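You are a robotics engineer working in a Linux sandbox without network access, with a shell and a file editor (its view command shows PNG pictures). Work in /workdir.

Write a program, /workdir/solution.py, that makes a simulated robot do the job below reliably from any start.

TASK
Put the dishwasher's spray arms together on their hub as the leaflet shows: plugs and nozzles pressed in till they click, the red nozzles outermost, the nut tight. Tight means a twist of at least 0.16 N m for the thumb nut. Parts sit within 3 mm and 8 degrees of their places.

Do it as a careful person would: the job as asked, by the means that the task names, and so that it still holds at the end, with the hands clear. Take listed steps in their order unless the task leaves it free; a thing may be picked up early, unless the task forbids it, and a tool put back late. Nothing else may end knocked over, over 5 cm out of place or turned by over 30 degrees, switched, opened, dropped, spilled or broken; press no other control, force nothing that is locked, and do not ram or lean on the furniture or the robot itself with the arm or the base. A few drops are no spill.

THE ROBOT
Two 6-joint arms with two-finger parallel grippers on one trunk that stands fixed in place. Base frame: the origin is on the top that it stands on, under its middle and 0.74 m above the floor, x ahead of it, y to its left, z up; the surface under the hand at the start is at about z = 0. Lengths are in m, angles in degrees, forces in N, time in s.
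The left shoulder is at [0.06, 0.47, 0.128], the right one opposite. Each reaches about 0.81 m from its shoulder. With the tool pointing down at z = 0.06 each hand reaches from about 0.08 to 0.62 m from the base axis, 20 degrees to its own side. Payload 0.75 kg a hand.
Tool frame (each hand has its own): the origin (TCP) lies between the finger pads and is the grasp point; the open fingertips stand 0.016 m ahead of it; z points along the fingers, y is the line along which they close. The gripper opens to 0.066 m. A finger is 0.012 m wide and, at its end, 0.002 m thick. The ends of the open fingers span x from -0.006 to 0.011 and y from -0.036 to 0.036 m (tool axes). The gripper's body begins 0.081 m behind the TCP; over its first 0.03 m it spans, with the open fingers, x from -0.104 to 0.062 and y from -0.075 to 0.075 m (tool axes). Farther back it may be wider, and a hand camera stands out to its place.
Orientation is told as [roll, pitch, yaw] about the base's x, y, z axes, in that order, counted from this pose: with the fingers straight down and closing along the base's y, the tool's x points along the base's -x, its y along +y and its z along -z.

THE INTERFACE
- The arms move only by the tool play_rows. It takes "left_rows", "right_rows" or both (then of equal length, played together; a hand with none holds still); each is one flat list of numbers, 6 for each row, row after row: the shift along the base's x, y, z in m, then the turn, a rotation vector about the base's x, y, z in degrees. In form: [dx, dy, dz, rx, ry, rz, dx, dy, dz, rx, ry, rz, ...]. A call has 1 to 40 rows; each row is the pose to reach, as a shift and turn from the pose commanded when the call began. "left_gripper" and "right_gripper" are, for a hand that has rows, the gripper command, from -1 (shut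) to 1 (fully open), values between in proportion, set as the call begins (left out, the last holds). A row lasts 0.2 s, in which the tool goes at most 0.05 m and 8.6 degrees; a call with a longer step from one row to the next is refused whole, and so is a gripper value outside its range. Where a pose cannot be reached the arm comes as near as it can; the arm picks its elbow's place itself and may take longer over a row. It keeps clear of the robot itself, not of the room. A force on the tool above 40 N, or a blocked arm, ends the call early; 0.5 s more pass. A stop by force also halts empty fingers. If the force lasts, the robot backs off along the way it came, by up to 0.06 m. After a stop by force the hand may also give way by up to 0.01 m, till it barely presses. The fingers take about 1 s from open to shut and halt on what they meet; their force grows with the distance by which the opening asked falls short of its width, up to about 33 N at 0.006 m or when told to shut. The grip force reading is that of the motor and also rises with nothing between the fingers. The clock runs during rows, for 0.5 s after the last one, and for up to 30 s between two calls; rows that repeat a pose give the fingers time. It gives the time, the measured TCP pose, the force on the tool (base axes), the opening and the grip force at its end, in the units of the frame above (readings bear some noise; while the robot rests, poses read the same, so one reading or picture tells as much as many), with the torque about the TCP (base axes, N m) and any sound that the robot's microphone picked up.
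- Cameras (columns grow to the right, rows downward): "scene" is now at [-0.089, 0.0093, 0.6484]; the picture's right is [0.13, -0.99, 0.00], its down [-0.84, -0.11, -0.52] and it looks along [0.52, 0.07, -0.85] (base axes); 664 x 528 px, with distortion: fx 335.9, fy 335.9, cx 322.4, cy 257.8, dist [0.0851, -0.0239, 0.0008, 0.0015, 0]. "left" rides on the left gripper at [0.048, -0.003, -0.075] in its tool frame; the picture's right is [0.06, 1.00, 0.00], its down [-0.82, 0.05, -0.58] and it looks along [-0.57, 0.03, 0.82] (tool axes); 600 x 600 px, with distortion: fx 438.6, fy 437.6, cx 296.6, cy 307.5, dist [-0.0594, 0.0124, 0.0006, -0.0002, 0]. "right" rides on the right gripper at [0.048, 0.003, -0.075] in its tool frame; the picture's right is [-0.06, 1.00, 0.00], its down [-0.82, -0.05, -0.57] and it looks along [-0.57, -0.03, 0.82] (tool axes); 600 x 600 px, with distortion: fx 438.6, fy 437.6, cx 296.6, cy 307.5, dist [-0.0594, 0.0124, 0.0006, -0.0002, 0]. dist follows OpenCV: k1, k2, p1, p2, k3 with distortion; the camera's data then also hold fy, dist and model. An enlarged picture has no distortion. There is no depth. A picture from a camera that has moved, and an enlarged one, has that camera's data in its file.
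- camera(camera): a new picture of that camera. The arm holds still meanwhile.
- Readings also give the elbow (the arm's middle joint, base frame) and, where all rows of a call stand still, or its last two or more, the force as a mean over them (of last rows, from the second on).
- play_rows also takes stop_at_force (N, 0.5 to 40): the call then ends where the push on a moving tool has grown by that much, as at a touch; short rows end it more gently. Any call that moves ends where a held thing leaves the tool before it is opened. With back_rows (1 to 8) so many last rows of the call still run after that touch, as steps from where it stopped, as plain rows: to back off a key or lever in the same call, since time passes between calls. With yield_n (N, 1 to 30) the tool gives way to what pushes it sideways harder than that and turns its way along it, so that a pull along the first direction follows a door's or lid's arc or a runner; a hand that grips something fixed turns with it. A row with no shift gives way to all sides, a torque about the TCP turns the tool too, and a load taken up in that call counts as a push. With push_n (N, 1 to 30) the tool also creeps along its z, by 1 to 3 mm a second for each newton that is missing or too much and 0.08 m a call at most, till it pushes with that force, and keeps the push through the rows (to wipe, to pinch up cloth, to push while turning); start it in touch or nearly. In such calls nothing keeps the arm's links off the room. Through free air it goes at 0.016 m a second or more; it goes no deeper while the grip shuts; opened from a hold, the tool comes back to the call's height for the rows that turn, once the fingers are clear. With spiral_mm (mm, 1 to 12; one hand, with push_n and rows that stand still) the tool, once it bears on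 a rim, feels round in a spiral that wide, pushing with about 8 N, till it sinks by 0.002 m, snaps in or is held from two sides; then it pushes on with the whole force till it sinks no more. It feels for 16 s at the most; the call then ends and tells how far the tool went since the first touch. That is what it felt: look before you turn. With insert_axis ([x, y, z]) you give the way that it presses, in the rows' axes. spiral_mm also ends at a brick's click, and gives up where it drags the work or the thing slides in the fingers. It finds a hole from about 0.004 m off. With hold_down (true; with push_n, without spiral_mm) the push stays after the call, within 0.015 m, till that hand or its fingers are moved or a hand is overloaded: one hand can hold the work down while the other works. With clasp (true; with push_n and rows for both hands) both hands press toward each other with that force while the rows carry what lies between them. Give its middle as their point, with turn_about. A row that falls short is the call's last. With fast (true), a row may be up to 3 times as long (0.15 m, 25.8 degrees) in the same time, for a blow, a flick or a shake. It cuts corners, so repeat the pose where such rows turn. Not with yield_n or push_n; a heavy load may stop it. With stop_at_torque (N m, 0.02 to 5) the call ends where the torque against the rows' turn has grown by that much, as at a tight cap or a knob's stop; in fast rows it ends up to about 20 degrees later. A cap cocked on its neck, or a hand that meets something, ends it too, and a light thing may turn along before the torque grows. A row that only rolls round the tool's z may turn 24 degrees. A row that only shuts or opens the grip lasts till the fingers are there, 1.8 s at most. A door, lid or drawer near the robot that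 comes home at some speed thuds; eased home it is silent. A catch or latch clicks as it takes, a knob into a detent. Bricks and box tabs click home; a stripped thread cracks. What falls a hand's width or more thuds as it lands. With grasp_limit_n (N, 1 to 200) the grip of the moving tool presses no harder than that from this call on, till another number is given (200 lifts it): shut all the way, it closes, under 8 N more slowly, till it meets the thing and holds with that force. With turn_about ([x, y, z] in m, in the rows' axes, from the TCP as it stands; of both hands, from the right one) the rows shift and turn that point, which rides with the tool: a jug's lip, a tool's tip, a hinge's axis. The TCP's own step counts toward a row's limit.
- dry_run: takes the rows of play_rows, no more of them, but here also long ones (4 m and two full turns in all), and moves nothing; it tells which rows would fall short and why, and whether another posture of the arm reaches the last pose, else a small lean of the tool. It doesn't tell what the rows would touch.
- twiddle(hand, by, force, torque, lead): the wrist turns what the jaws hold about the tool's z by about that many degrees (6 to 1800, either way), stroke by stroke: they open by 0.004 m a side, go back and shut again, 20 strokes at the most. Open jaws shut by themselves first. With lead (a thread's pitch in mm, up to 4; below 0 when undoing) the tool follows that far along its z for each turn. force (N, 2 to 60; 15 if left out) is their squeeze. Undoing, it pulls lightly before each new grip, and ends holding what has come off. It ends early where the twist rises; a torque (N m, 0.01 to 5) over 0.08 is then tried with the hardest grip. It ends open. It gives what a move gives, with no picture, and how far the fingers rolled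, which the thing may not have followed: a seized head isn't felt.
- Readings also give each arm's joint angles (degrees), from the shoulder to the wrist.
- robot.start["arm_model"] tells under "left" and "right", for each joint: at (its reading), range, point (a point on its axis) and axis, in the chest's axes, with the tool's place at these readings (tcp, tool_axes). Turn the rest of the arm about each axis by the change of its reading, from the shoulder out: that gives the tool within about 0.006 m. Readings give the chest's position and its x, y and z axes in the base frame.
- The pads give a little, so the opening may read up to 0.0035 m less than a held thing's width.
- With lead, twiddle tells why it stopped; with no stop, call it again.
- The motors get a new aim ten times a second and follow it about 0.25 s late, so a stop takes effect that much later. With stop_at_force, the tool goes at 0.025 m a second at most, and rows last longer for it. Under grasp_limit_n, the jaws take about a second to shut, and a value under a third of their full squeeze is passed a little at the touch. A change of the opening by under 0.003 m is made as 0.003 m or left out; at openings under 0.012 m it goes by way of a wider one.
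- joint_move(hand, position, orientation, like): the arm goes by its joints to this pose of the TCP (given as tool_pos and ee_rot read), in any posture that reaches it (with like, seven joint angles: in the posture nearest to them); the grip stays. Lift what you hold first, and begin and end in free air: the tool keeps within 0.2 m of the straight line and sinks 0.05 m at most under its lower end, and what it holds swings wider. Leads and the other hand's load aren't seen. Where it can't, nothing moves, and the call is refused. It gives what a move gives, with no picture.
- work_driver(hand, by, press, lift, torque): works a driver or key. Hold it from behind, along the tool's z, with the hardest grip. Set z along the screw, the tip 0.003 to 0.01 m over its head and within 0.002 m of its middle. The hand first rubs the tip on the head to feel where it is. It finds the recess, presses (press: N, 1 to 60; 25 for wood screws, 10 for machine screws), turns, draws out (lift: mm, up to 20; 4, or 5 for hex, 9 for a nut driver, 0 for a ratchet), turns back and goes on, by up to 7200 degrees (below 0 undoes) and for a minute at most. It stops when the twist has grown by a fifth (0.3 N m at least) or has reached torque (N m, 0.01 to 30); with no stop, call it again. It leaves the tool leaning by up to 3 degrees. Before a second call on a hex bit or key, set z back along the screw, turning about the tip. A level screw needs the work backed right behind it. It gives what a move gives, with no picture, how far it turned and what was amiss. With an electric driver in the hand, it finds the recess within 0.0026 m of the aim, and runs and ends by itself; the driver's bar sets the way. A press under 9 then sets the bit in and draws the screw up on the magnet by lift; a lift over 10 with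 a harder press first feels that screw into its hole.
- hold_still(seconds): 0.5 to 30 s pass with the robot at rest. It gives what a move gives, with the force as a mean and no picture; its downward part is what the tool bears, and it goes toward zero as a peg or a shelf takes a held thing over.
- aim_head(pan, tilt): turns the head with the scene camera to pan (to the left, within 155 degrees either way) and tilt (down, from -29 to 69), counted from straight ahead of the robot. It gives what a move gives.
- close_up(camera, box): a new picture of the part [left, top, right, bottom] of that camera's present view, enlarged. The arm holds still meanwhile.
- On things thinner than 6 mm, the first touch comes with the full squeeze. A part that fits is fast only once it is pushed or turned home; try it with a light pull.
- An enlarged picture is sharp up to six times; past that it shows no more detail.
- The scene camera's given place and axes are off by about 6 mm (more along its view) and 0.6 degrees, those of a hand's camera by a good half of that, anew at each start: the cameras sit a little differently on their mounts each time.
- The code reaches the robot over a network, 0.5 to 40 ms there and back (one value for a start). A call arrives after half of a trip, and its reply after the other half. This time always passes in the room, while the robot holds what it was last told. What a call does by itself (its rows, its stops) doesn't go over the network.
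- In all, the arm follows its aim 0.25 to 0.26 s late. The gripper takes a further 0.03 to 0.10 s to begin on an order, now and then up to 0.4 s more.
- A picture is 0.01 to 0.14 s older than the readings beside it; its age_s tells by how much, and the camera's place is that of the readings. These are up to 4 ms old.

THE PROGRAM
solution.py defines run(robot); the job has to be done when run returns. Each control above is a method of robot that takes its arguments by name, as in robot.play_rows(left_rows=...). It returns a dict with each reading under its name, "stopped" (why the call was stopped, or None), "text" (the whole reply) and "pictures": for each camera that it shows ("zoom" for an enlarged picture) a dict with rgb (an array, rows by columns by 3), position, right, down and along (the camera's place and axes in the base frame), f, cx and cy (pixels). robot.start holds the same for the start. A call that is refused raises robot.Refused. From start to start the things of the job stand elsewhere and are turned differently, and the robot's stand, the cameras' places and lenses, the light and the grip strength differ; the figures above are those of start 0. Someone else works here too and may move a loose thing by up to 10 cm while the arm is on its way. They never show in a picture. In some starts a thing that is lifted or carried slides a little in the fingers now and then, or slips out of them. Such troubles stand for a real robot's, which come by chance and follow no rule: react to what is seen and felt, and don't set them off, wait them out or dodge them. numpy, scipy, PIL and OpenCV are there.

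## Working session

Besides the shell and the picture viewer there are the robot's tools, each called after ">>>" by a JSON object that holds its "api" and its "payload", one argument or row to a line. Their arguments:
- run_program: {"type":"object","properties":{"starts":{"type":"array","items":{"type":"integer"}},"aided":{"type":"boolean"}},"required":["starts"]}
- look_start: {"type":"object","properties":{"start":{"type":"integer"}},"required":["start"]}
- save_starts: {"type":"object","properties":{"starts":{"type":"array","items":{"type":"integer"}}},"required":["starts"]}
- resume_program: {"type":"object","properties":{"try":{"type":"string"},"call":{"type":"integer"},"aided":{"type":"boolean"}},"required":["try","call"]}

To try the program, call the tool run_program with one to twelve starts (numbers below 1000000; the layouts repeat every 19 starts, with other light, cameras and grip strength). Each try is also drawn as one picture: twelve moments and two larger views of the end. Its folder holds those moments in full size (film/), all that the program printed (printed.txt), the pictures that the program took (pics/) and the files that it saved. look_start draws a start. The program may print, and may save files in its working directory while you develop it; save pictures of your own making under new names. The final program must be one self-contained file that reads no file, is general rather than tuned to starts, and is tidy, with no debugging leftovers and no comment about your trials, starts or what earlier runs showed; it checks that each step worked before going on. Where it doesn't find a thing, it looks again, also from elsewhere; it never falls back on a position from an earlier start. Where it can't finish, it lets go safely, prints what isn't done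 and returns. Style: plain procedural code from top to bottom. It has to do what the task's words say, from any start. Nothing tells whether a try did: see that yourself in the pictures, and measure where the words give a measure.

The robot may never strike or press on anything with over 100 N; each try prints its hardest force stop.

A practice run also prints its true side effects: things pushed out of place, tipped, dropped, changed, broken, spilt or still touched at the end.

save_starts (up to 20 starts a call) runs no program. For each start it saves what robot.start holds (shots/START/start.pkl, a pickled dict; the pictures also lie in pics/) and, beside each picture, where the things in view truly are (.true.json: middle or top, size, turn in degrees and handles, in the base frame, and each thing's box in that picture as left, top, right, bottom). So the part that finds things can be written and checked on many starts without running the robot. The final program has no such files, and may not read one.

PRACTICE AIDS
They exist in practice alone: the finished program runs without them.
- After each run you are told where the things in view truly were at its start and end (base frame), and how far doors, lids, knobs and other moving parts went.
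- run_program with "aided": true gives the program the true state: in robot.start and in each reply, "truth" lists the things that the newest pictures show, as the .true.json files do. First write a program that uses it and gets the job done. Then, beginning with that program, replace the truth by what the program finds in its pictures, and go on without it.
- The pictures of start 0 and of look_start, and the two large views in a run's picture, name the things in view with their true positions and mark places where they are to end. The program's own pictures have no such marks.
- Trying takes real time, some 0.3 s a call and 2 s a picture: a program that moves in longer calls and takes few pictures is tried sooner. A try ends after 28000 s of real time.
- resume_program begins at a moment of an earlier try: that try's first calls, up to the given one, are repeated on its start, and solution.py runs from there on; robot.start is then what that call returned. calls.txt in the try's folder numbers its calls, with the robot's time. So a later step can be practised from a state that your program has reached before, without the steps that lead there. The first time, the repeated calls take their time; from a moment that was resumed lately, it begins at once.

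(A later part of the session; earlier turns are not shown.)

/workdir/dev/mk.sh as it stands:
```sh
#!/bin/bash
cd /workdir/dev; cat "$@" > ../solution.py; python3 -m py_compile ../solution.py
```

>>> {"api": "run_program", "payload": {
  "starts": [0,8],
  "aided": true
}}

```text
start 0: the program ran to its end; ended at 138 s after 83 calls; force stops 0; side effects: sa washer is still touched; sa washer does not stay where it was left; picture: runs/013_start0/film.png
truly, at the start (base frame, m): spray arm hub middle [0.319, 0.113, 0.073], turned -174.0 degrees; bearing ring middle [0.259, 0.286, 0.01], turned -92.0 degrees; wide wash arm middle [0.335, 0.447, 0.019], turned -2.0 degrees; spacer bush middle [0.398, 0.28, 0.015], turned 166.0 degrees; narrow rinse arm middle [0.332, 0.362, 0.016], turned -2.0 degrees; flush plug middle [0.438, -0.138, 0.017], turned -84.0 degrees; flush plug middle [0.446, -0.218, 0.017], turned -84.0 degrees; white nozzle middle [0.254, -0.157, 0.018], turned -84.0 degrees; white nozzle middle [0.262, -0.237, 0.018], turned -84.0 degrees; white nozzle middle [0.36, -0.307, 0.018], turned -84.0 degrees; white nozzle middle [0.344, -0.148, 0.018], turned -84.0 degrees; red nozzle middle [0.261, -0.369, 0.014], turned -179.0 degrees; red nozzle middle [0.352, -0.228, 0.018], turned -84.0 degrees; thumb nut middle [0.455, -0.297, 0.015], turned -84.0 degrees; nozzle tray middle [0.362, -0.231, 0.007], turned -84.0 degrees; spray arm tray middle [0.332, 0.372, 0.006], turned -92.0 degrees
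truly, at the end (base frame, m): spray arm hub middle [0.249, -0.002, 0.073], turned -170.0 degrees; bearing ring middle [0.248, 0.0, 0.177], turned -90.0 degrees; wide wash arm middle [0.335, 0.447, 0.019], turned -2.0 degrees; spacer bush middle [0.398, 0.28, 0.015], turned 166.0 degrees; narrow rinse arm middle [0.332, 0.362, 0.016], turned -2.0 degrees; flush plug middle [0.438, -0.138, 0.017], turned -84.0 degrees; flush plug middle [0.446, -0.218, 0.017], turned -84.0 degrees; white nozzle middle [0.254, -0.157, 0.018], turned -84.0 degrees; white nozzle middle [0.262, -0.237, 0.018], turned -84.0 degrees; white nozzle middle [0.36, -0.307, 0.018], turned -84.0 degrees; white nozzle middle [0.344, -0.148, 0.018], turned -84.0 degrees; red nozzle middle [0.261, -0.369, 0.014], turned -179.0 degrees; red nozzle middle [0.352, -0.228, 0.018], turned -84.0 degrees; thumb nut middle [0.455, -0.297, 0.015], turned -84.0 degrees; blue t-shirt middle [0.478, -0.507, 0.049], its own corners (two of the hem, then the upper outer ends) [[0.596, -0.51, 0.007], [0.453, -0.521, 0.006], [0.593, -0.442, 0.006], [0.551, -0.571, 0.006]], the middle of its top edge [0.341, -0.484, 0.009], 12% lying open; laundry basket middle [0.475, -0.504, 0.04], turned -90.0 degrees
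== ready: call 53 t 92.1
   spot hub [ 6.11 -5.36 -0.55] [0.39 0.08 0.  ] 0.84 317
   spindle left 13.700000000000001
   drag 5.0 4.244024171229536 [-0.29  4.54  3.44  0.78  1.11 -1.61]
   drag 6.273207251368861 -0.8430748937758237 [ 1.93 -0.23  3.14  1.85  1.21 -2.19]
   drag 6.020284783236114 -5.470236858855624 [ 3.9  -4.88  2.52  1.89  1.51 -1.66]
   drag 4.379213725579428 1.7766621526495483 [ 2.27  2.09  3.05  0.93  1.19 -1.51]
   drag 4.9122123713742925 3.5841385786061677 [-0.72  3.91  3.66  0.85  1.38 -1.84]
   drag 5.987453944956143 0.7851666451094382 [-0.27  1.3   3.76  1.53  1.35 -1.9 ]
   spot hub [-2.85  4.58 -1.04] [0.12 0.11 0.  ] 0.89 304
== hub: call 68 t 116.8
   spot ring [ 8.76 -5.19  2.04] [-0.78 -0.31 -0.  ] 0.99 101
   spot ring [ 0.13  0.86 -0.34] [ 0.01 -0.22  0.  ] 0.98 109
   settle 4 [ 1.04 -1.34  1.38]
   at grip [ 1.44 -0.67  0.77]
   width 45.6 47.8 [ 1.84 -0.87  0.93]
   lifted: bias [ 0.15 -0.04  0.01 -0.29  0.05  0.29]
   hold [ 0.44 -0.21 -0.12 -0.13 -0.08  0.06] 0.96 79
TROUBLE the hub is not where it was
calls 83 sim 137.9 real 143

start 8: the program ran to its end; ended at 118 s after 69 calls; force stops 0; side effects: sa hub is still touched; picture: runs/013_start8/film.png
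truly, at the start (base frame, m): spray arm hub middle [0.389, -0.119, 0.073], turned -83.0 degrees; bearing ring middle [0.262, 0.138, 0.01], turned -82.0 degrees; wide wash arm middle [0.308, 0.309, 0.019], turned 8.0 degrees; spacer bush middle [0.447, 0.143, 0.015], turned 73.0 degrees; narrow rinse arm middle [0.32, 0.225, 0.016], turned 8.0 degrees; flush plug middle [0.43, -0.301, 0.017], turned -91.0 degrees; flush plug middle [0.428, -0.381, 0.017], turned -91.0 degrees; white nozzle middle [0.245, -0.297, 0.018], turned -91.0 degrees; white nozzle middle [0.243, -0.377, 0.018], turned -91.0 degrees; white nozzle middle [0.331, -0.459, 0.018], turned -91.0 degrees; white nozzle middle [0.335, -0.299, 0.018], turned -91.0 degrees; red nozzle middle [0.256, -0.485, 0.014], turned -132.0 degrees; red nozzle middle [0.333, -0.379, 0.018], turned -91.0 degrees; thumb nut middle [0.426, -0.461, 0.015], turned -91.0 degrees; nozzle tray middle [0.343, -0.384, 0.007], turned -91.0 degrees; spray arm tray middle [0.318, 0.235, 0.006], turned -82.0 degrees
truly, at the end (base frame, m): spray arm hub middle [0.389, -0.119, 0.073], turned -83.0 degrees; bearing ring middle [0.262, 0.138, 0.01], turned -82.0 degrees; wide wash arm middle [0.308, 0.309, 0.019], turned 8.0 degrees; spacer bush middle [0.447, 0.143, 0.015], turned 73.0 degrees; narrow rinse arm middle [0.32, 0.225, 0.016], turned 8.0 degrees; flush plug middle [0.43, -0.301, 0.017], turned -91.0 degrees; flush plug middle [0.428, -0.381, 0.017], turned -91.0 degrees; white nozzle middle [0.245, -0.297, 0.018], turned -91.0 degrees; white nozzle middle [0.243, -0.377, 0.018], turned -91.0 degrees; white nozzle middle [0.331, -0.459, 0.018], turned -91.0 degrees; white nozzle middle [0.335, -0.299, 0.018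], turned -91.0 degrees; red nozzle middle [0.256, -0.485, 0.014], turned -132.0 degrees; red nozzle middle [0.333, -0.379, 0.018], turned -91.0 degrees; thumb nut middle [0.426, -0.461, 0.015], turned -91.0 degrees; nozzle tray middle [0.343, -0.384, 0.007], turned -91.0 degrees; spray arm tray middle [0.318, 0.235, 0.006], turned -82.0 degrees
== ready: call 65 t 110.7
   spot hub [-0.09 -0.01 -0.21] [-0.04  0.    0.  ] 0.91 347
   spindle right 0.8
TROUBLE the fingers did not close on the spindle
calls 69 sim 118.3 real 120
```

```bash
cd /workdir/src; wc -l *.py; cat dev.sh mk.sh; cat a_base.py b_shapes.py
```

```text
   61 a_base.py
   90 b_shapes.py
  201 c_see.py
  229 d_arm.py
  206 e_look.py
  107 f_plan.py
  129 g_hands.py
  141 h_job.py
   62 lib.py
   10 t1.py
   75 t10.py
   80 t10b.py
   17 t11.py
   19 t12.py
   23 t2.py
   14 t3.py
   12 t4.py
   19 t5.py
   20 t6.py
   16 t7.py
   17 t8.py
   13 t9.py
   32 x_collect.py
   33 x_collect2.py
   47 x_dev.py
   16 x_e1.py
   22 x_main.py
 1711 total
./mk.sh a_base.py b_shapes.py c_see.py d_arm.py e_look.py f_plan.py g_hands.py h_job.py x_dev.py x_main.py
#!/bin/bash
cd /workdir/src; cat "$@" > ../solution.py; python3 -m py_compile ../solution.py
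"""Put the dishwasher's spray arms together on their hub.

Lengths are in mm, angles in degrees and poses are 4 x 4 matrices in the base frame.
"""
import cv2
import numpy as np
from numpy.linalg import inv, norm
from scipy.optimize import least_squares
from scipy.spatial.transform import Rotation


class Trouble(Exception):
    """A step did not come out as it should."""


job = {}
arms = {}
things = []


# ---------------------------------------------------------------- geometry

def turn(x=0.0, y=0.0, z=0.0):
    return cv2.Rodrigues(np.radians([x, y, z]))[0]


def pose(place=(0, 0, 0), axes=np.eye(3)):
    T = np.eye(4)
    T[:3, :3], T[:3, 3] = axes, place
    return T


def nudge(change):
    return pose(change[:3], turn(*change[3:]))


def change_of(T):
    """The shift and rotation vector of a pose that is well short of a half turn."""
    axis = (T[[2, 0, 1], [1, 2, 0]] - T[[1, 2, 0], [2, 0, 1]]) / 2
    angle = np.arctan2(norm(axis), (T[0, 0] + T[1, 1] + T[2, 2] - 1) / 2)
    return np.concatenate([T[:3, 3], axis * np.degrees(angle) / max(norm(axis), 1e-12)])


def apply(T, points):
    return np.asarray(points, float) @ T[:3, :3].T + T[:3, 3]


def raised(T, height):
    return pose((0, 0, height)) @ T


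def heading(vector):
    return np.degrees(np.arctan2(vector[1], vector[0]))


def wrap(angle, period=360):
    return (angle + period / 2) % period - period / 2


def tilt_of(T):
    return np.degrees(np.arccos(np.clip(T[2, 2], -1, 1)))


# ---------------------------------------------------------------- what the parts look like

def make_shape(profile, rims=(), circles=(), faces=(), boxes=(), **facts):
    """A part that stands on its origin: a turned profile of (radius, height), more circles on
    its axis (rims) or elsewhere, flat outlines (faces) and solid boxes."""
    points, tangents = [], []
    for x, z, radius in [*[(0, z, radius) for radius, z in [*profile, *rims]], *circles]:
        ring = circle(1, count=int(np.clip(3 * radius, 12, 90)))
        points.append([x, 0, z] + radius * ring)
        tangents.append(np.cross([0, 0, 1], ring))
    for corners in faces:
        for a, b in zip(corners, np.roll(corners, 1, axis=0)):
            along, tangent = along_line(a, b)
            points.append(along)
            tangents.append(tangent)
    cones = [(*a, *b) for a, b in zip(profile, profile[1:]) if b[1] > a[1]]
    radius, height = np.max(profile, axis=0)
    solids = [np.vstack([circle(r0, z0), circle(r1, z1)]) for r0, z0, r1, z1 in cones]
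    solids += [np.array(np.meshgrid(*zip(low, high))).reshape(3, -1).T for low, high in boxes]
    return dict(points=np.vstack(points), tangents=np.vstack(tangents), cones=cones, boxes=boxes, solids=solids,
                radius=radius, height=height, step=np.clip(radius / 12, 1.5, 3)) | facts


def circle(radius, z=0, count=16):
    angles = np.linspace(0, 2 * np.pi, count, endpoint=False)
    return np.c_[radius * np.cos(angles), radius * np.sin(angles), np.full(count, z)]


def along_line(a, b):
    length = norm(b - a)
    count = int(np.clip(length / 1.5, 1, 60))
    parts = (np.arange(count)[:, None] + 0.5) / count
    return a + parts * (b - a), np.tile((b - a) / length, (count, 1))


def rectangle(length, width, x, z, angle=0):
    corners = np.array([[1, 1, 0], [-1, 1, 0], [-1, -1, 0], [1, -1, 0]]) * [length / 2, width / 2, 0]
    return apply(pose((x, 0, z), turn(z=angle)), corners)


def spray_arm(length, width, top, boss, holes, hole_radius, slots=(), **facts):
    return make_shape(
        [(boss[0], 0.4), boss], [(8.7, boss[1])],
        circles=[(side * x, top, hole_radius) for x in holes for side in (1, -1)],
        faces=[rectangle(length, width, 0, top)]
        + [rectangle(4, 18, side * x, top + 0.5, angle) for x, angle in slots for side in (1, -1)],
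        boxes=[((-length / 2, -width / 2, 5), (length / 2, width / 2, top))],
        boss=make_shape([(boss[0], 0), boss], [(8.7, boss[1])], colour="steel", grip=boss[1]),
        colour="steel", zone="left", top=top, **facts)


def push_fit(stem, head, rims=(), **facts):
    """A plug or nozzle, and its head alone, which is all that shows while it stands in a hole."""
    return make_shape(stem + head, rims, head=make_shape(head, rims, **facts), stem=head[0][1], zone="right", **facts)


def finger_corners(width, side):
    corners = np.array([[-25.25, 6.5, -50], [-1.7, 0.07, 16.33], [8.36, 0.07, 16.06],
                        [8.36, 1.6, 16.06], [21.3, 31.4, -50]])
    return (corners + [0, width / 2, 0]) * [1, side, 1]


def finger_shape(width):
    edges = [along_line(c[k], c[k + 1]) for c in (finger_corners(width, 1), finger_corners(width, -1))
             for k in (0, 1, 3)]
    return dict(points=np.vstack([e[0] for e in edges]), tangents=np.vstack([e[1] for e in edges]),
                cones=[], boxes=[], radius=30, grip=0)


NOZZLE = [(3.7, 0), (5.1, 1.5), (5.1, 10.1)], [(8.47, 10.1), (8.47, 21.65), (5.53, 24.9)], [(1.45, 24.9)]
SHAPES = {
    "hub": make_shape([(75, 3), (75, 11.7), (73, 13.6), (49.9, 13.6), (25.65, 29.2), (25.65, 49), (6.96, 49),
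                       (6.96, 128.6), (5.05, 130.8), (3.8, 130.8), (3.8, 143), (3, 144.8)],
                      colour="steel", zone="middle", grip=0, seat=49),
    "ring": make_shape([(23.9, 0.45), (23.9, 8.45)], [(7.25, 8.2)], colour="white", zone="left",
                       height=9, grip=5, tips=1.5, reversible=True),
    "wide arm": spray_arm(280, 35.9, 21.8, (24.95, 27.7), [118], 9.15, [(42, 20), (64, -20), (86, 35)],
                          height=28, grip=15, tips=6, weight=0),
    "spacer": make_shape([(15.86, 0.45), (15.86, 19.55)], [(8.68, 19.6)], colour="black", zone="left",
                         height=20, grip=10, tips=3, reversible=True),
    "narrow arm": spray_arm(270, 21.95, 18.8, (19.87, 21.66), [48, 84, 120], 5.28, height=22, grip=12, tips=4, weight=0),
    "plug": push_fit([(7.6, 0), (9, 1.5), (9, 10.9)], [(13.72, 10.9), (13.72, 22.26), (12.65, 23.9)],
                     colour="yellow", grip=17, tips=13),
    "nut": make_shape([(11, 0), (11, 6.95), (16.65, 6.95), (16.65, 18)], [(4.3, 18)], colour="black", zone="right",
                      height=19, grip=12, tips=6.5),
    "white nozzle": push_fit(*NOZZLE, colour="white", grip=16.5, tips=12.5),
    "red nozzle": push_fit(*NOZZLE, colour="red", grip=16.5, tips=12.5),
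}
```

```bash
cd /workdir/src; cat c_see.py d_arm.py
```

```text
# ---------------------------------------------------------------- finding shapes in pictures

def make_view(picture, T):
    """An undistorted picture with its camera's pose, a mask of its usable part and what stands in the way."""
    rgb = np.ascontiguousarray(picture["rgb"])
    f = np.array([picture["f"], picture.get("fy", picture["f"])])
    centre = np.array([picture["cx"], picture["cy"]])
    if picture.get("dist") is not None:
        lens = np.array([[f[0], 0, centre[0]], [0, f[1], centre[1]], [0, 0, 1]])
        maps = cv2.initUndistortRectifyMap(lens, np.array(picture["dist"]), None, lens, rgb.shape[1::-1], cv2.CV_32FC1)
        rgb = cv2.remap(rgb, *maps, cv2.INTER_CUBIC, borderMode=cv2.BORDER_REPLICATE)
    free = np.zeros(rgb.shape[:2], np.uint8)
    free[4:-4, 4:-4] = 1
    return dict(rgb=rgb, f=f, centre=centre, T=T, free=free, others=[], maps={},
                soft=cv2.GaussianBlur(16 * np.sqrt(rgb.astype(np.float32) + 8), (0, 0), 0.8))


def covered(view, solids):
    """The view without what these convex clouds of points hide."""
    free = view["free"].copy()
    for points in solids:
        hull = cv2.convexHull(np.clip(project(view, points), -5000, 5000).astype(np.int32))
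        cv2.fillConvexPoly(free, hull, 0)
        cv2.polylines(free, [hull], True, 0, int(view["f"][0] / 80))
    return dict(view, free=free)


def project(view, points):
    local = (points - view["T"][:3, 3]) @ view["T"][:3, :3]
    return local[..., :2] / np.maximum(local[..., 2:], 1) * view["f"] + view["centre"]


def sample(image, pixels):
    """An image's values at these pixels; those outside take the nearest border's."""
    at = np.clip(pixels + 0.5, 0, np.array(image.shape[1::-1]) - 1).astype(int)
    return image[at[..., 1], at[..., 0]]


def hidden_by(shape, points, eye, margin=-0.15):
    """Which of its own points a shape hides from the eye."""
    ray = eye - points
    ray[np.abs(ray) < 1e-6] = 1e-6
    hidden = np.zeros(len(points), bool)
    for r0, z0, r1, z1 in shape["cones"]:
        ends = (np.array([[z0 - margin], [z1 + margin]]) - points[:, 2]) / ray[:, 2]
        first, last = np.maximum(ends.min(0), 0), np.minimum(ends.max(0), 1)
        slope = (r1 - r0) / (z1 - z0)
        radius = r0 + margin * np.hypot(1, slope) + slope * (points[:, 2] - z0)
        a = (ray[:, :2] ** 2).sum(1) - (slope * ray[:, 2]) ** 2
        b = (points[:, :2] * ray[:, :2]).sum(1) - radius * slope * ray[:, 2]
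        c = (points[:, :2] ** 2).sum(1) - radius ** 2
        t = np.array([first, last, np.clip(-b / np.maximum(a, 1e-9), first, last)])
        hidden |= (first < last) & ((a * t * t + 2 * b * t + c).min(0) < 0)
    for low, high in shape["boxes"]:
        ends = (np.array([[low], [high]]) + [[[-margin]], [[margin]]] - points) / ray
        hidden |= np.maximum(ends.min(0).max(1), 0) < np.minimum(ends.max(0).min(1), 1)
    return hidden


def outline(view, shape, T):
    """The shape's visible edge points, with their pixels and the edges' normals in the picture."""
    eye = apply(inv(T), view["T"][:3, 3])
    edges = [(shape["points"], shape["tangents"])]
    for r0, z0, r1, z1 in shape["cones"]:
        cosine = (r0 + (r1 - r0) / (z1 - z0) * (eye[2] - z0)) / max(norm(eye[:2]), 1e-6)
        for side in (1, -1) if abs(cosine) < 0.98 else ():
            out = turn(z=heading(eye) + side * np.degrees(np.arccos(cosine)))[:, 0]
            edges.append(along_line(r0 * out + [0, 0, z0], r1 * out + [0, 0, z1]))
    points, tangents = map(np.vstack, zip(*edges))
    seen = ~hidden_by(shape, points, eye)
    for other, place in view["others"]:
        seen &= ~hidden_by(other, apply(inv(place) @ T, points), apply(inv(place) @ T, eye))
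    points, tangents = points[seen], tangents[seen]
    pixels = project(view, apply(T, points))
    along = project(view, apply(T, points + 0.1 * tangents)) - pixels
    normals = along[:, ::-1] * [1, -1] / np.maximum(norm(along, axis=1, keepdims=True), 1e-9)
    return points, pixels, normals


def edges_across(view, pixels, normals, reach):
    """Offsets and strengths of the picture's edges on a line across each outline point."""
    steps = np.arange(-reach - 2, reach + 3, dtype=np.float32)
    lines = pixels[:, None] + steps[:, None] * normals[:, None]
    sideways = (normals[:, ::-1] * [1, -1])[:, None]
    profile = sum(cv2.remap(view["soft"], (lines + k * sideways).astype(np.float32), None, cv2.INTER_LINEAR,
                            borderMode=cv2.BORDER_REPLICATE) for k in (-1.5, 0, 1.5)) / 3
    slope = norm(profile[:, 2:] - profile[:, :-2], axis=2) / 2
    before, here, after = slope[:, :-2], slope[:, 1:-1], slope[:, 2:]
    offsets = steps[2:-2] + np.clip((before - after) / np.minimum(2 * (before - 2 * here + after), -1e-6), -0.5, 0.5)
    peaks = (here >= before) & (here > after) & (here > 2)
    return offsets, np.where(peaks, np.minimum(here / 25, 1) ** 0.7, 0)


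def fit(view, shape, guess, spread, reaches=(8, 5, 3, 2)):
    """Pull a guessed pose onto the picture's edges. spread tells how far off it may be, along and
    about its own axes. Gives the pose, the share of its edges that were found, and their weight."""
    pivot = pose((0, 0, shape["grip"]))
    T, trust = guess, 1 / np.square(spread)
    for reach in reaches:
        points, pixels, normals = outline(view, shape, T)
        free = sample(view["free"], pixels) > 0
        if free.sum() < 12:
            return dict(T=guess, share=0.0, count=0)
        points, pixels, normals = points[free], pixels[free], normals[free]
        offsets, strengths = edges_across(view, pixels, normals, reach)
        local = inv(view["T"]) @ T
        depth = apply(local, points)[:, 2:]
        pull = np.c_[normals * view["f"], -(normals * (pixels - view["centre"])).sum(1)] / depth @ local[:3, :3]
        J = np.c_[pull, np.radians(np.cross(points - pivot[:3, 3], pull))]
        back = change_of(inv(T @ pivot) @ guess @ pivot)
        step, rows = np.zeros(6), np.arange(len(J))
        for width in np.maximum(reach / 2 * 0.85 ** np.arange(6), 0.7):
            votes = strengths * np.exp(-0.5 * ((offsets - (J @ step)[:, None]) / width) ** 2)
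            best = votes.argmax(1)
            weighted = J.T * votes[rows, best] / width ** 2
            step = np.linalg.solve(weighted @ J + np.diag(trust), weighted @ offsets[rows, best] + trust * back)
        T = T @ pivot @ nudge(step) @ inv(pivot)
    found = (strengths[rows, best] > 0) & (np.abs(offsets[rows, best] - J @ step) < 1.2)
    return dict(T=T, share=found.mean(), count=found.sum(), weight=weighted @ J)


def edge_maps(view, shrink):
    """For eight directions, how much each pixel looks like an edge that faces that way."""
    if shrink not in view["maps"]:
        small = cv2.resize(view["soft"], None, fx=1 / shrink, fy=1 / shrink, interpolation=cv2.INTER_AREA)
        gx, gy = (cv2.Sobel(small, cv2.CV_32F, k, 1 - k) / 8 for k in (1, 0))
        xx, xy, yy = (cv2.transform(g, np.ones((1, 3))) for g in (gx * gx, gx * gy, gy * gy))
        strength = (xx + yy) / (xx + yy + 25)
        size = np.hypot(xx - yy, 2 * xy) + 1e-6
        maps = []
        for angle in np.arange(8, dtype=np.float32) * np.pi / 4:
            facing = 0.5 + ((xx - yy) * np.cos(angle) + 2 * xy * np.sin(angle)) / (2 * size)
            maps.append(cv2.GaussianBlur(strength * (facing * facing * facing - 0.3), (0, 0), 0.8))
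        view["maps"][shrink] = np.array(maps)
    return view["maps"][shrink]


def colour_mask(view, colour):
    if colour not in view["maps"]:
        r, g, b = cv2.split(cv2.blur(view["rgb"], (3, 3)).astype(np.float32) + 4)
        blue = (b > 1.3 * r) & (g > 1.1 * r)
        bright = np.maximum(r, b)
        yellow = (g > 1.5 * b) & (g > 0.55 * r)
        red = (r > 1.7 * g) & (r > 1.7 * b) & ~yellow
        plain = ~(yellow | red | (b > 1.45 * r))
        view["maps"].update(blue=blue, tray=blue & (g > 0.55 * np.percentile(g[blue], 75) if blue.any() else blue), yellow=yellow, red=red, black=(bright < 95) & ~red & (b - r < 38),
                            white=plain & (bright > 110), steel=plain)
    return view["maps"][colour]


def colour_share(view, shape, T, shifts):
    """How much of the shape's body has its colour, for each of these shifts of its pose."""
    body = circle(0.65 * shape["radius"], shape["grip"], 8)
    return sample(colour_mask(view, shape["colour"]), project(view, apply(T, body) + shifts[:, None])).mean(1)


def edge_scores(view, shape, T, shifts):
    """How well the shape's edges meet the picture's, for each of these shifts of its pose."""
    middle = pose(shifts.mean(0)) @ T
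    points, _, normals = outline(view, shape, middle)
    if len(points) < 12:
        return np.zeros(len(shifts))
    every = slice(None, None, len(points) // 150 + 1)
    shrink = max(1, round(shape["step"] * view["f"][0] / norm((middle - view["T"])[:3, 3]) / 1.5))
    maps = edge_maps(view, shrink)
    pixels = project(view, apply(T, points[every]) + shifts[:, None])
    at = np.clip((pixels + 0.5) / shrink, 0, np.array(maps.shape[:0:-1]) - 1).astype(int)
    facing = np.round(heading(normals[every].T) / 22.5).astype(int) % 8
    free = sample(view["free"], pixels)
    return (maps[facing, at[..., 1], at[..., 0]] * free).mean(1) / np.maximum(free.mean(1), 0.6)


def grid(low, high, step):
    x, y = np.meshgrid(*[np.arange(a, b + step, step) for a, b in zip(low, high)])
    return np.c_[x.ravel(), y.ravel(), np.zeros(x.size)]


def search(view, shape, rests, places, count=1):
    """The likeliest poses, well apart, of a shape that lies in one of these ways at one of these places."""
    hits = []
    for number, T in enumerate(rests):
        if number == 0 or abs(T[2, 2] - rests[number - 1][2, 2]) > 0.1:
            shifts = places[sample(view["free"], project(view, places + apply(T, [0, 0, shape["grip"]]))) > 0]
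            shifts = shifts[colour_share(view, shape, T, shifts) > 0.45]
            tiles = (shifts - places.min(0)) // (0.25 * view["T"][2, 3]) @ [1, 1000, 0]
        for key in np.unique(tiles):
            some = shifts[tiles == key]
            scores = edge_scores(view, shape, T, some)
            hits += [(scores[k], pose(some[k]) @ T) for k in peaks(scores, some, shape, count)]
    middles = np.array([apply(T, [0, 0, shape["grip"]]) for _, T in hits])
    return [hits[k] for k in peaks(np.array([score for score, _ in hits]), middles, shape, count)]


def peaks(scores, places, shape, count):
    scores, best = scores.copy(), []
    while len(best) < count and len(scores) and scores.max() > 0.02:
        best.append(scores.argmax())
        scores[norm(places - places[best[-1]], axis=1) < 1.8 * shape["radius"]] = 0
    return best


# ---------------------------------------------------------------- the arms

DOWN = np.diag([-1.0, 1.0, -1.0])
TIP = np.array([3.3, 0.0, 16.2])
JOINTS = [0, 1, 3, 4, 5, 6]
FRICTION = np.array([0.18, 0.52, 0.45, 0.2, 0.22, 0.25])
STIFFNESS = np.array([43.0, 265.0, 227.0, 10.0, 37.0, 10.0])
TOO_SMALL = np.array([0.25, 0.25, 0.12, 0.05, 0.05, 0.3])
TRAVEL_HEIGHT = 185
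FULL_OPENING = 66


def read_pose(reply, name):
    axes = Rotation.from_euler("xyz", reply[name + "_ee_rot"], degrees=True).as_matrix()
    return pose(1000 * np.array(reply[name + "_tool_pos"]), axes @ DOWN)


def camera_pose(picture):
    axes = np.stack([picture["right"], picture["down"], picture["along"]], 1)
    return pose(1000 * np.array(picture["position"]), Rotation.from_matrix(axes).as_matrix())


def set_up_arm(name, start):
    """An arm's 'error' holds its joint offsets, its base's shift and its camera's misfit."""
    model = start["arm_model"][name]
    shoulder, elbow, wrist = 1000 * np.array(model["point"])[[1, 3, 5]]
    upper = elbow - shoulder
    outward = turn(z=heading(wrist - shoulder))[:, 0]
    return dict(
        name=name, shoulder=shoulder + 1000 * np.array(start["chest position"]),
        links=(norm(upper), norm(wrist - elbow), norm(1000 * np.array(model["tcp"]) - wrist)),
        rise=heading([upper @ outward, upper[2]]) + model["at"][1],
        range=np.array(model["range"])[JOINTS], error=np.zeros(15), held=None,
        bias=np.zeros(6), friction=FRICTION.copy(),
        mount=inv(read_pose(start, name)) @ camera_pose(start["pictures"][name]))


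def take_readings(reply):
    for name, arm in arms.items():
        arm["q"] = inverse(arm, read_pose(reply, name))
        arm["width"] = 1000 * reply[name + "_width"]
    return reply


def forward(arm, q):
    upper, fore, hand = arm["links"]
    base = turn(z=-q[0])
    elbow = base @ turn(y=q[1] + q[2] - 90)
    axes = elbow @ turn(x=-q[3]) @ turn(y=q[4]) @ turn(x=-q[5]) @ turn(y=90)
    place = upper * (base @ turn(y=q[1] - arm["rise"]))[:, 0] + fore * elbow[:, 0]
    return pose(arm["shoulder"] + place + hand * axes[:, 2], axes)


def inverse(arm, T):
    upper, fore, hand = arm["links"]
    wrist = T[:3, 3] - hand * T[:3, 2] - arm["shoulder"]
    span = min(norm(wrist), upper + fore - 0.01)
    corners = np.array([upper ** 2 - fore ** 2 + span ** 2, span ** 2 - upper ** 2 - fore ** 2])
    lift, bend = np.degrees(np.arccos(np.clip(corners / (2 * upper * np.array([span, fore])), -1, 1)))
    slope = heading([norm(wrist[:2]), wrist[2]]) + lift
    q = np.array([-heading(wrist), arm["rise"] - slope, bend + 90 - arm["rise"], 0, 0, 0])
    M = turn(y=90 - q[1] - q[2]) @ turn(z=q[0]) @ T[:3, :3] @ turn(y=-90)
    q[3:] = heading([-M[2, 0], -M[1, 0]]), tilt_of(M[::-1, ::-1]), heading([M[0, 2], -M[0, 1]])
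    if abs(q[3]) > 90:
        q[3:] = wrap(q[3] + 180), -q[4], wrap(q[5] + 180)
    return q


def tool_at(arm, q=None):
    """Where the tool truly is when the joints read q."""
    q = arm["q"] if q is None else q
    return pose(arm["error"][6:9]) @ forward(arm, q + arm["error"][:6])


def camera_at(arm, q):
    return tool_at(arm, q) @ arm["mount"] @ nudge(arm["error"][9:])


def joints_for(arm, T):
    return inverse(arm, pose(-arm["error"][6:9]) @ T) - arm["error"][:6]


def reachable(arm, T, least_bend=45):
    """Inside the joints' ranges, off the wrist's dead point and with the elbow kept from the side walls."""
    q = joints_for(arm, T)
    inside = (q > arm["range"][:, 0] + 6) & (q < arm["range"][:, 1] - 6)
    elbow_out = 300 * np.sin(np.radians(-q[1])) * np.sin(np.radians(q[0])) * np.sign(arm["shoulder"][1])
    return bool(inside.all() and least_bend < q[2] < 160 and abs(q[3]) < 80 and q[4] > 15 and elbow_out < 55)


def jacobian(arm, q, point):
    """Shift of a point of the tool, and the tool's turn, for a degree of each joint."""
    T = tool_at(arm, q)
    columns = []
    for step in 0.01 * np.eye(6):
        moved = tool_at(arm, q + step)
        columns.append(np.r_[apply(moved, point) - apply(T, point), change_of(moved @ inv(T))[3:]])
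    return 100 * np.array(columns).T


def sag(arm, q):
    """How far the arm's own weight pulls each joint past its command."""
    upper, fore = np.cos(np.radians([arm["rise"] - q[1], q[1] + q[2] - 90]))
    return np.array([0, 0.62 * upper + 0.52 * fore, 0.5 * fore, 0, 0, 0])


def drive(arm, path, opening=None, push=None, touching=False, **options):
    """Play joint angles, a row each, making up for sag, friction and a push (N, one a row)."""
    name, far = arm["name"], np.abs(path[-1] - arm["q"]).max() > 12
    steps = np.diff(np.vstack([arm["q"], path]), axis=0)
    moving = np.abs(steps).sum(0) > 0.04
    load = [0, 0, arm["held"]["shape"].get("weight", 0) if arm["held"] else 0]
    arm["bias"] = arm["bias"] * (0.3 if far else 1)
    aims, side = [], np.zeros(6)
    for q, step, force in zip(path, steps, np.zeros((len(path), 3)) if push is None else push):
        side = np.where(np.abs(step) > 0.002, np.sign(step), side) * moving
        give = 3.283 * (force + load) @ jacobian(arm, q, TIP)[:3] / STIFFNESS
        aims.append(forward(arm, q - sag(arm, q) - arm["bias"] + arm["friction"] * side + give))
    if opening is not None:
        options[name + "_gripper"] = gripper_command(opening)
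    aims = within_row_limits(arm["aim"], aims)
    for first in range(0, len(aims), 40):
        rows = [np.r_[(T - arm["aim"])[:3, 3] / 1000, change_of(T @ inv(arm["aim"]))[3:]]
                for T in aims[first:first + 40]]
        reply = take_readings(job["robot"].play_rows(**{name + "_rows": np.ravel(rows).tolist()}, **options))
        arm["aim"] = aims[first:first + 40][-1]
        if reply["stopped"]:
            arm.update(aim=read_pose(reply, name), stopped=True)
            raise Trouble(f"the {name} arm was stopped: {reply['stopped']}")
    if not touching:
        miss = np.clip(arm["q"] - path[-1], -0.6, 0.6) * moving
        more = -0.25 * side * miss * (side * steps[-3:].sum(0) > 0.8) * (arm["held"] is None)
        arm["friction"] = np.clip(arm["friction"] + more, 0.3 * FRICTION, 2 * FRICTION)
        arm["bias"] = np.clip(arm["bias"] + miss + more * side, -0.8, 0.8)
    return reply


def gripper_command(opening):
    return float(np.clip(2 * opening / FULL_OPENING - 1, -1, 1))


def set_fingers(arm, opening):
    name = arm["name"]
    take_readings(job["robot"].play_rows(**{name + "_rows": [0] * 6, name + "_gripper": gripper_command(opening)}))


def take_command(arm):
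    """Rows count from the commanded pose, which is not read out: a short move by the joints sets it."""
    q = joints_for(arm, raised(tool_at(arm), 10))
    arm.update(aim=forward(arm, q), stopped=False)
    angles = Rotation.from_matrix(arm["aim"][:3, :3] @ DOWN).as_euler("xyz", degrees=True)
    take_readings(job["robot"].joint_move(hand=arm["name"], position=(arm["aim"][:3, 3] / 1000).tolist(),
                                          orientation=angles.tolist(), like=np.insert(q, 2, 0).tolist()))


def within_row_limits(start, aims):
    rows = []
    for T in aims:
        change = change_of(inv(start) @ T)
        count = int(max(norm(change[:3]) / 49, norm(change[3:]) / 8.4)) + 1
        rows += [start @ nudge(change * k / count) for k in range(1, count + 1)]
        start = T
    return rows


def round_shoulder(arm, T):
    """A pose as bearing, distance and height from the shoulder, and three turns of the tool."""
    offset = T[:3, 3] - arm["shoulder"]
    axes = Rotation.from_matrix(turn(z=-heading(offset)) @ T[:3, :3] @ DOWN)
    return np.r_[heading(offset), norm(offset[:2]), offset[2], axes.as_euler("XYZ", degrees=True)]


def from_shoulder(arm, numbers):
    bearing = turn(z=numbers[0])
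    axes = bearing @ Rotation.from_euler("XYZ", numbers[3:], degrees=True).as_matrix() @ DOWN
    return pose(arm["shoulder"] + bearing @ [numbers[1], 0, numbers[2]], axes)


def between(arm, start, goal, stride):
    """Poses that lead round the shoulder from start to goal and ease in at the end."""
    a, b = round_shoulder(arm, start), round_shoulder(arm, goal)
    length = norm([np.radians(b[0] - a[0]) * max(a[1], b[1]), *(b - a)[1:3]])
    angle = norm(b[3:] - a[3:] + [0, 0, b[0] - a[0]])
    strides = max(length / stride, angle / 7.5)
    weights = [0.5] + [1] * int(np.ceil(strides - 1.15)) + [0.5, 0.15] if length > 3 or angle > 3 else [1, 0.3]
    return [from_shoulder(arm, a + (b - a) * part) for part in np.cumsum(weights) / sum(weights)]


def spare_small_moves(arm, goal, point):
    """The pose near goal that brings the point there without tiny moves of the sticky joints."""
    q = joints_for(arm, goal)
    free = np.abs(q - arm["q"]) > TOO_SMALL
    free[3:5] = True
    weights = np.array([1, 1, 0.4, 0.6, 0.6, 0.3])
    J = jacobian(arm, q, point) * weights[:, None]
    change = np.where(free, 0, arm["q"] - q)
    change[free] = np.linalg.lstsq(J[:, free], -J @ change, rcond=None)[0]
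    return tool_at(arm, q + change)


def move(arm, *goals, stride=42, point=TIP, **options):
    """Move the tool through these poses."""
    start, poses = tool_at(arm), []
    for goal in (*goals[:-1], spare_small_moves(arm, goals[-1], point)):
        poses += between(arm, start, goal, stride)
        start = goal
    return drive(arm, [joints_for(arm, T) for T in poses], **options)


def travel(arm, goal, height=TRAVEL_HEIGHT, **options):
    """Go up, across at a height that clears the work, and down to the goal."""
    start = tool_at(arm)
    corners = [raised(T, height - apply(T, TIP)[2]) for T in (start, goal) if apply(T, TIP)[2] < height - 5]
    return move(arm, *corners, goal, **options)


def tool_pose(tip, yaw, lean=0.0):
    """The fingertips at tip, closing level across the heading yaw and leaning toward it."""
    return pose(tip, turn(z=yaw) @ turn(y=-lean) @ DOWN) @ pose(-TIP)


def bearing_of(arm, place):
    return heading(np.asarray(place)[:2] - arm["shoulder"][:2])


def park(arm):
    travel(arm, tool_pose([*(arm["shoulder"][:2] + [270, 0]), 240], 0), opening=FULL_OPENING)
```

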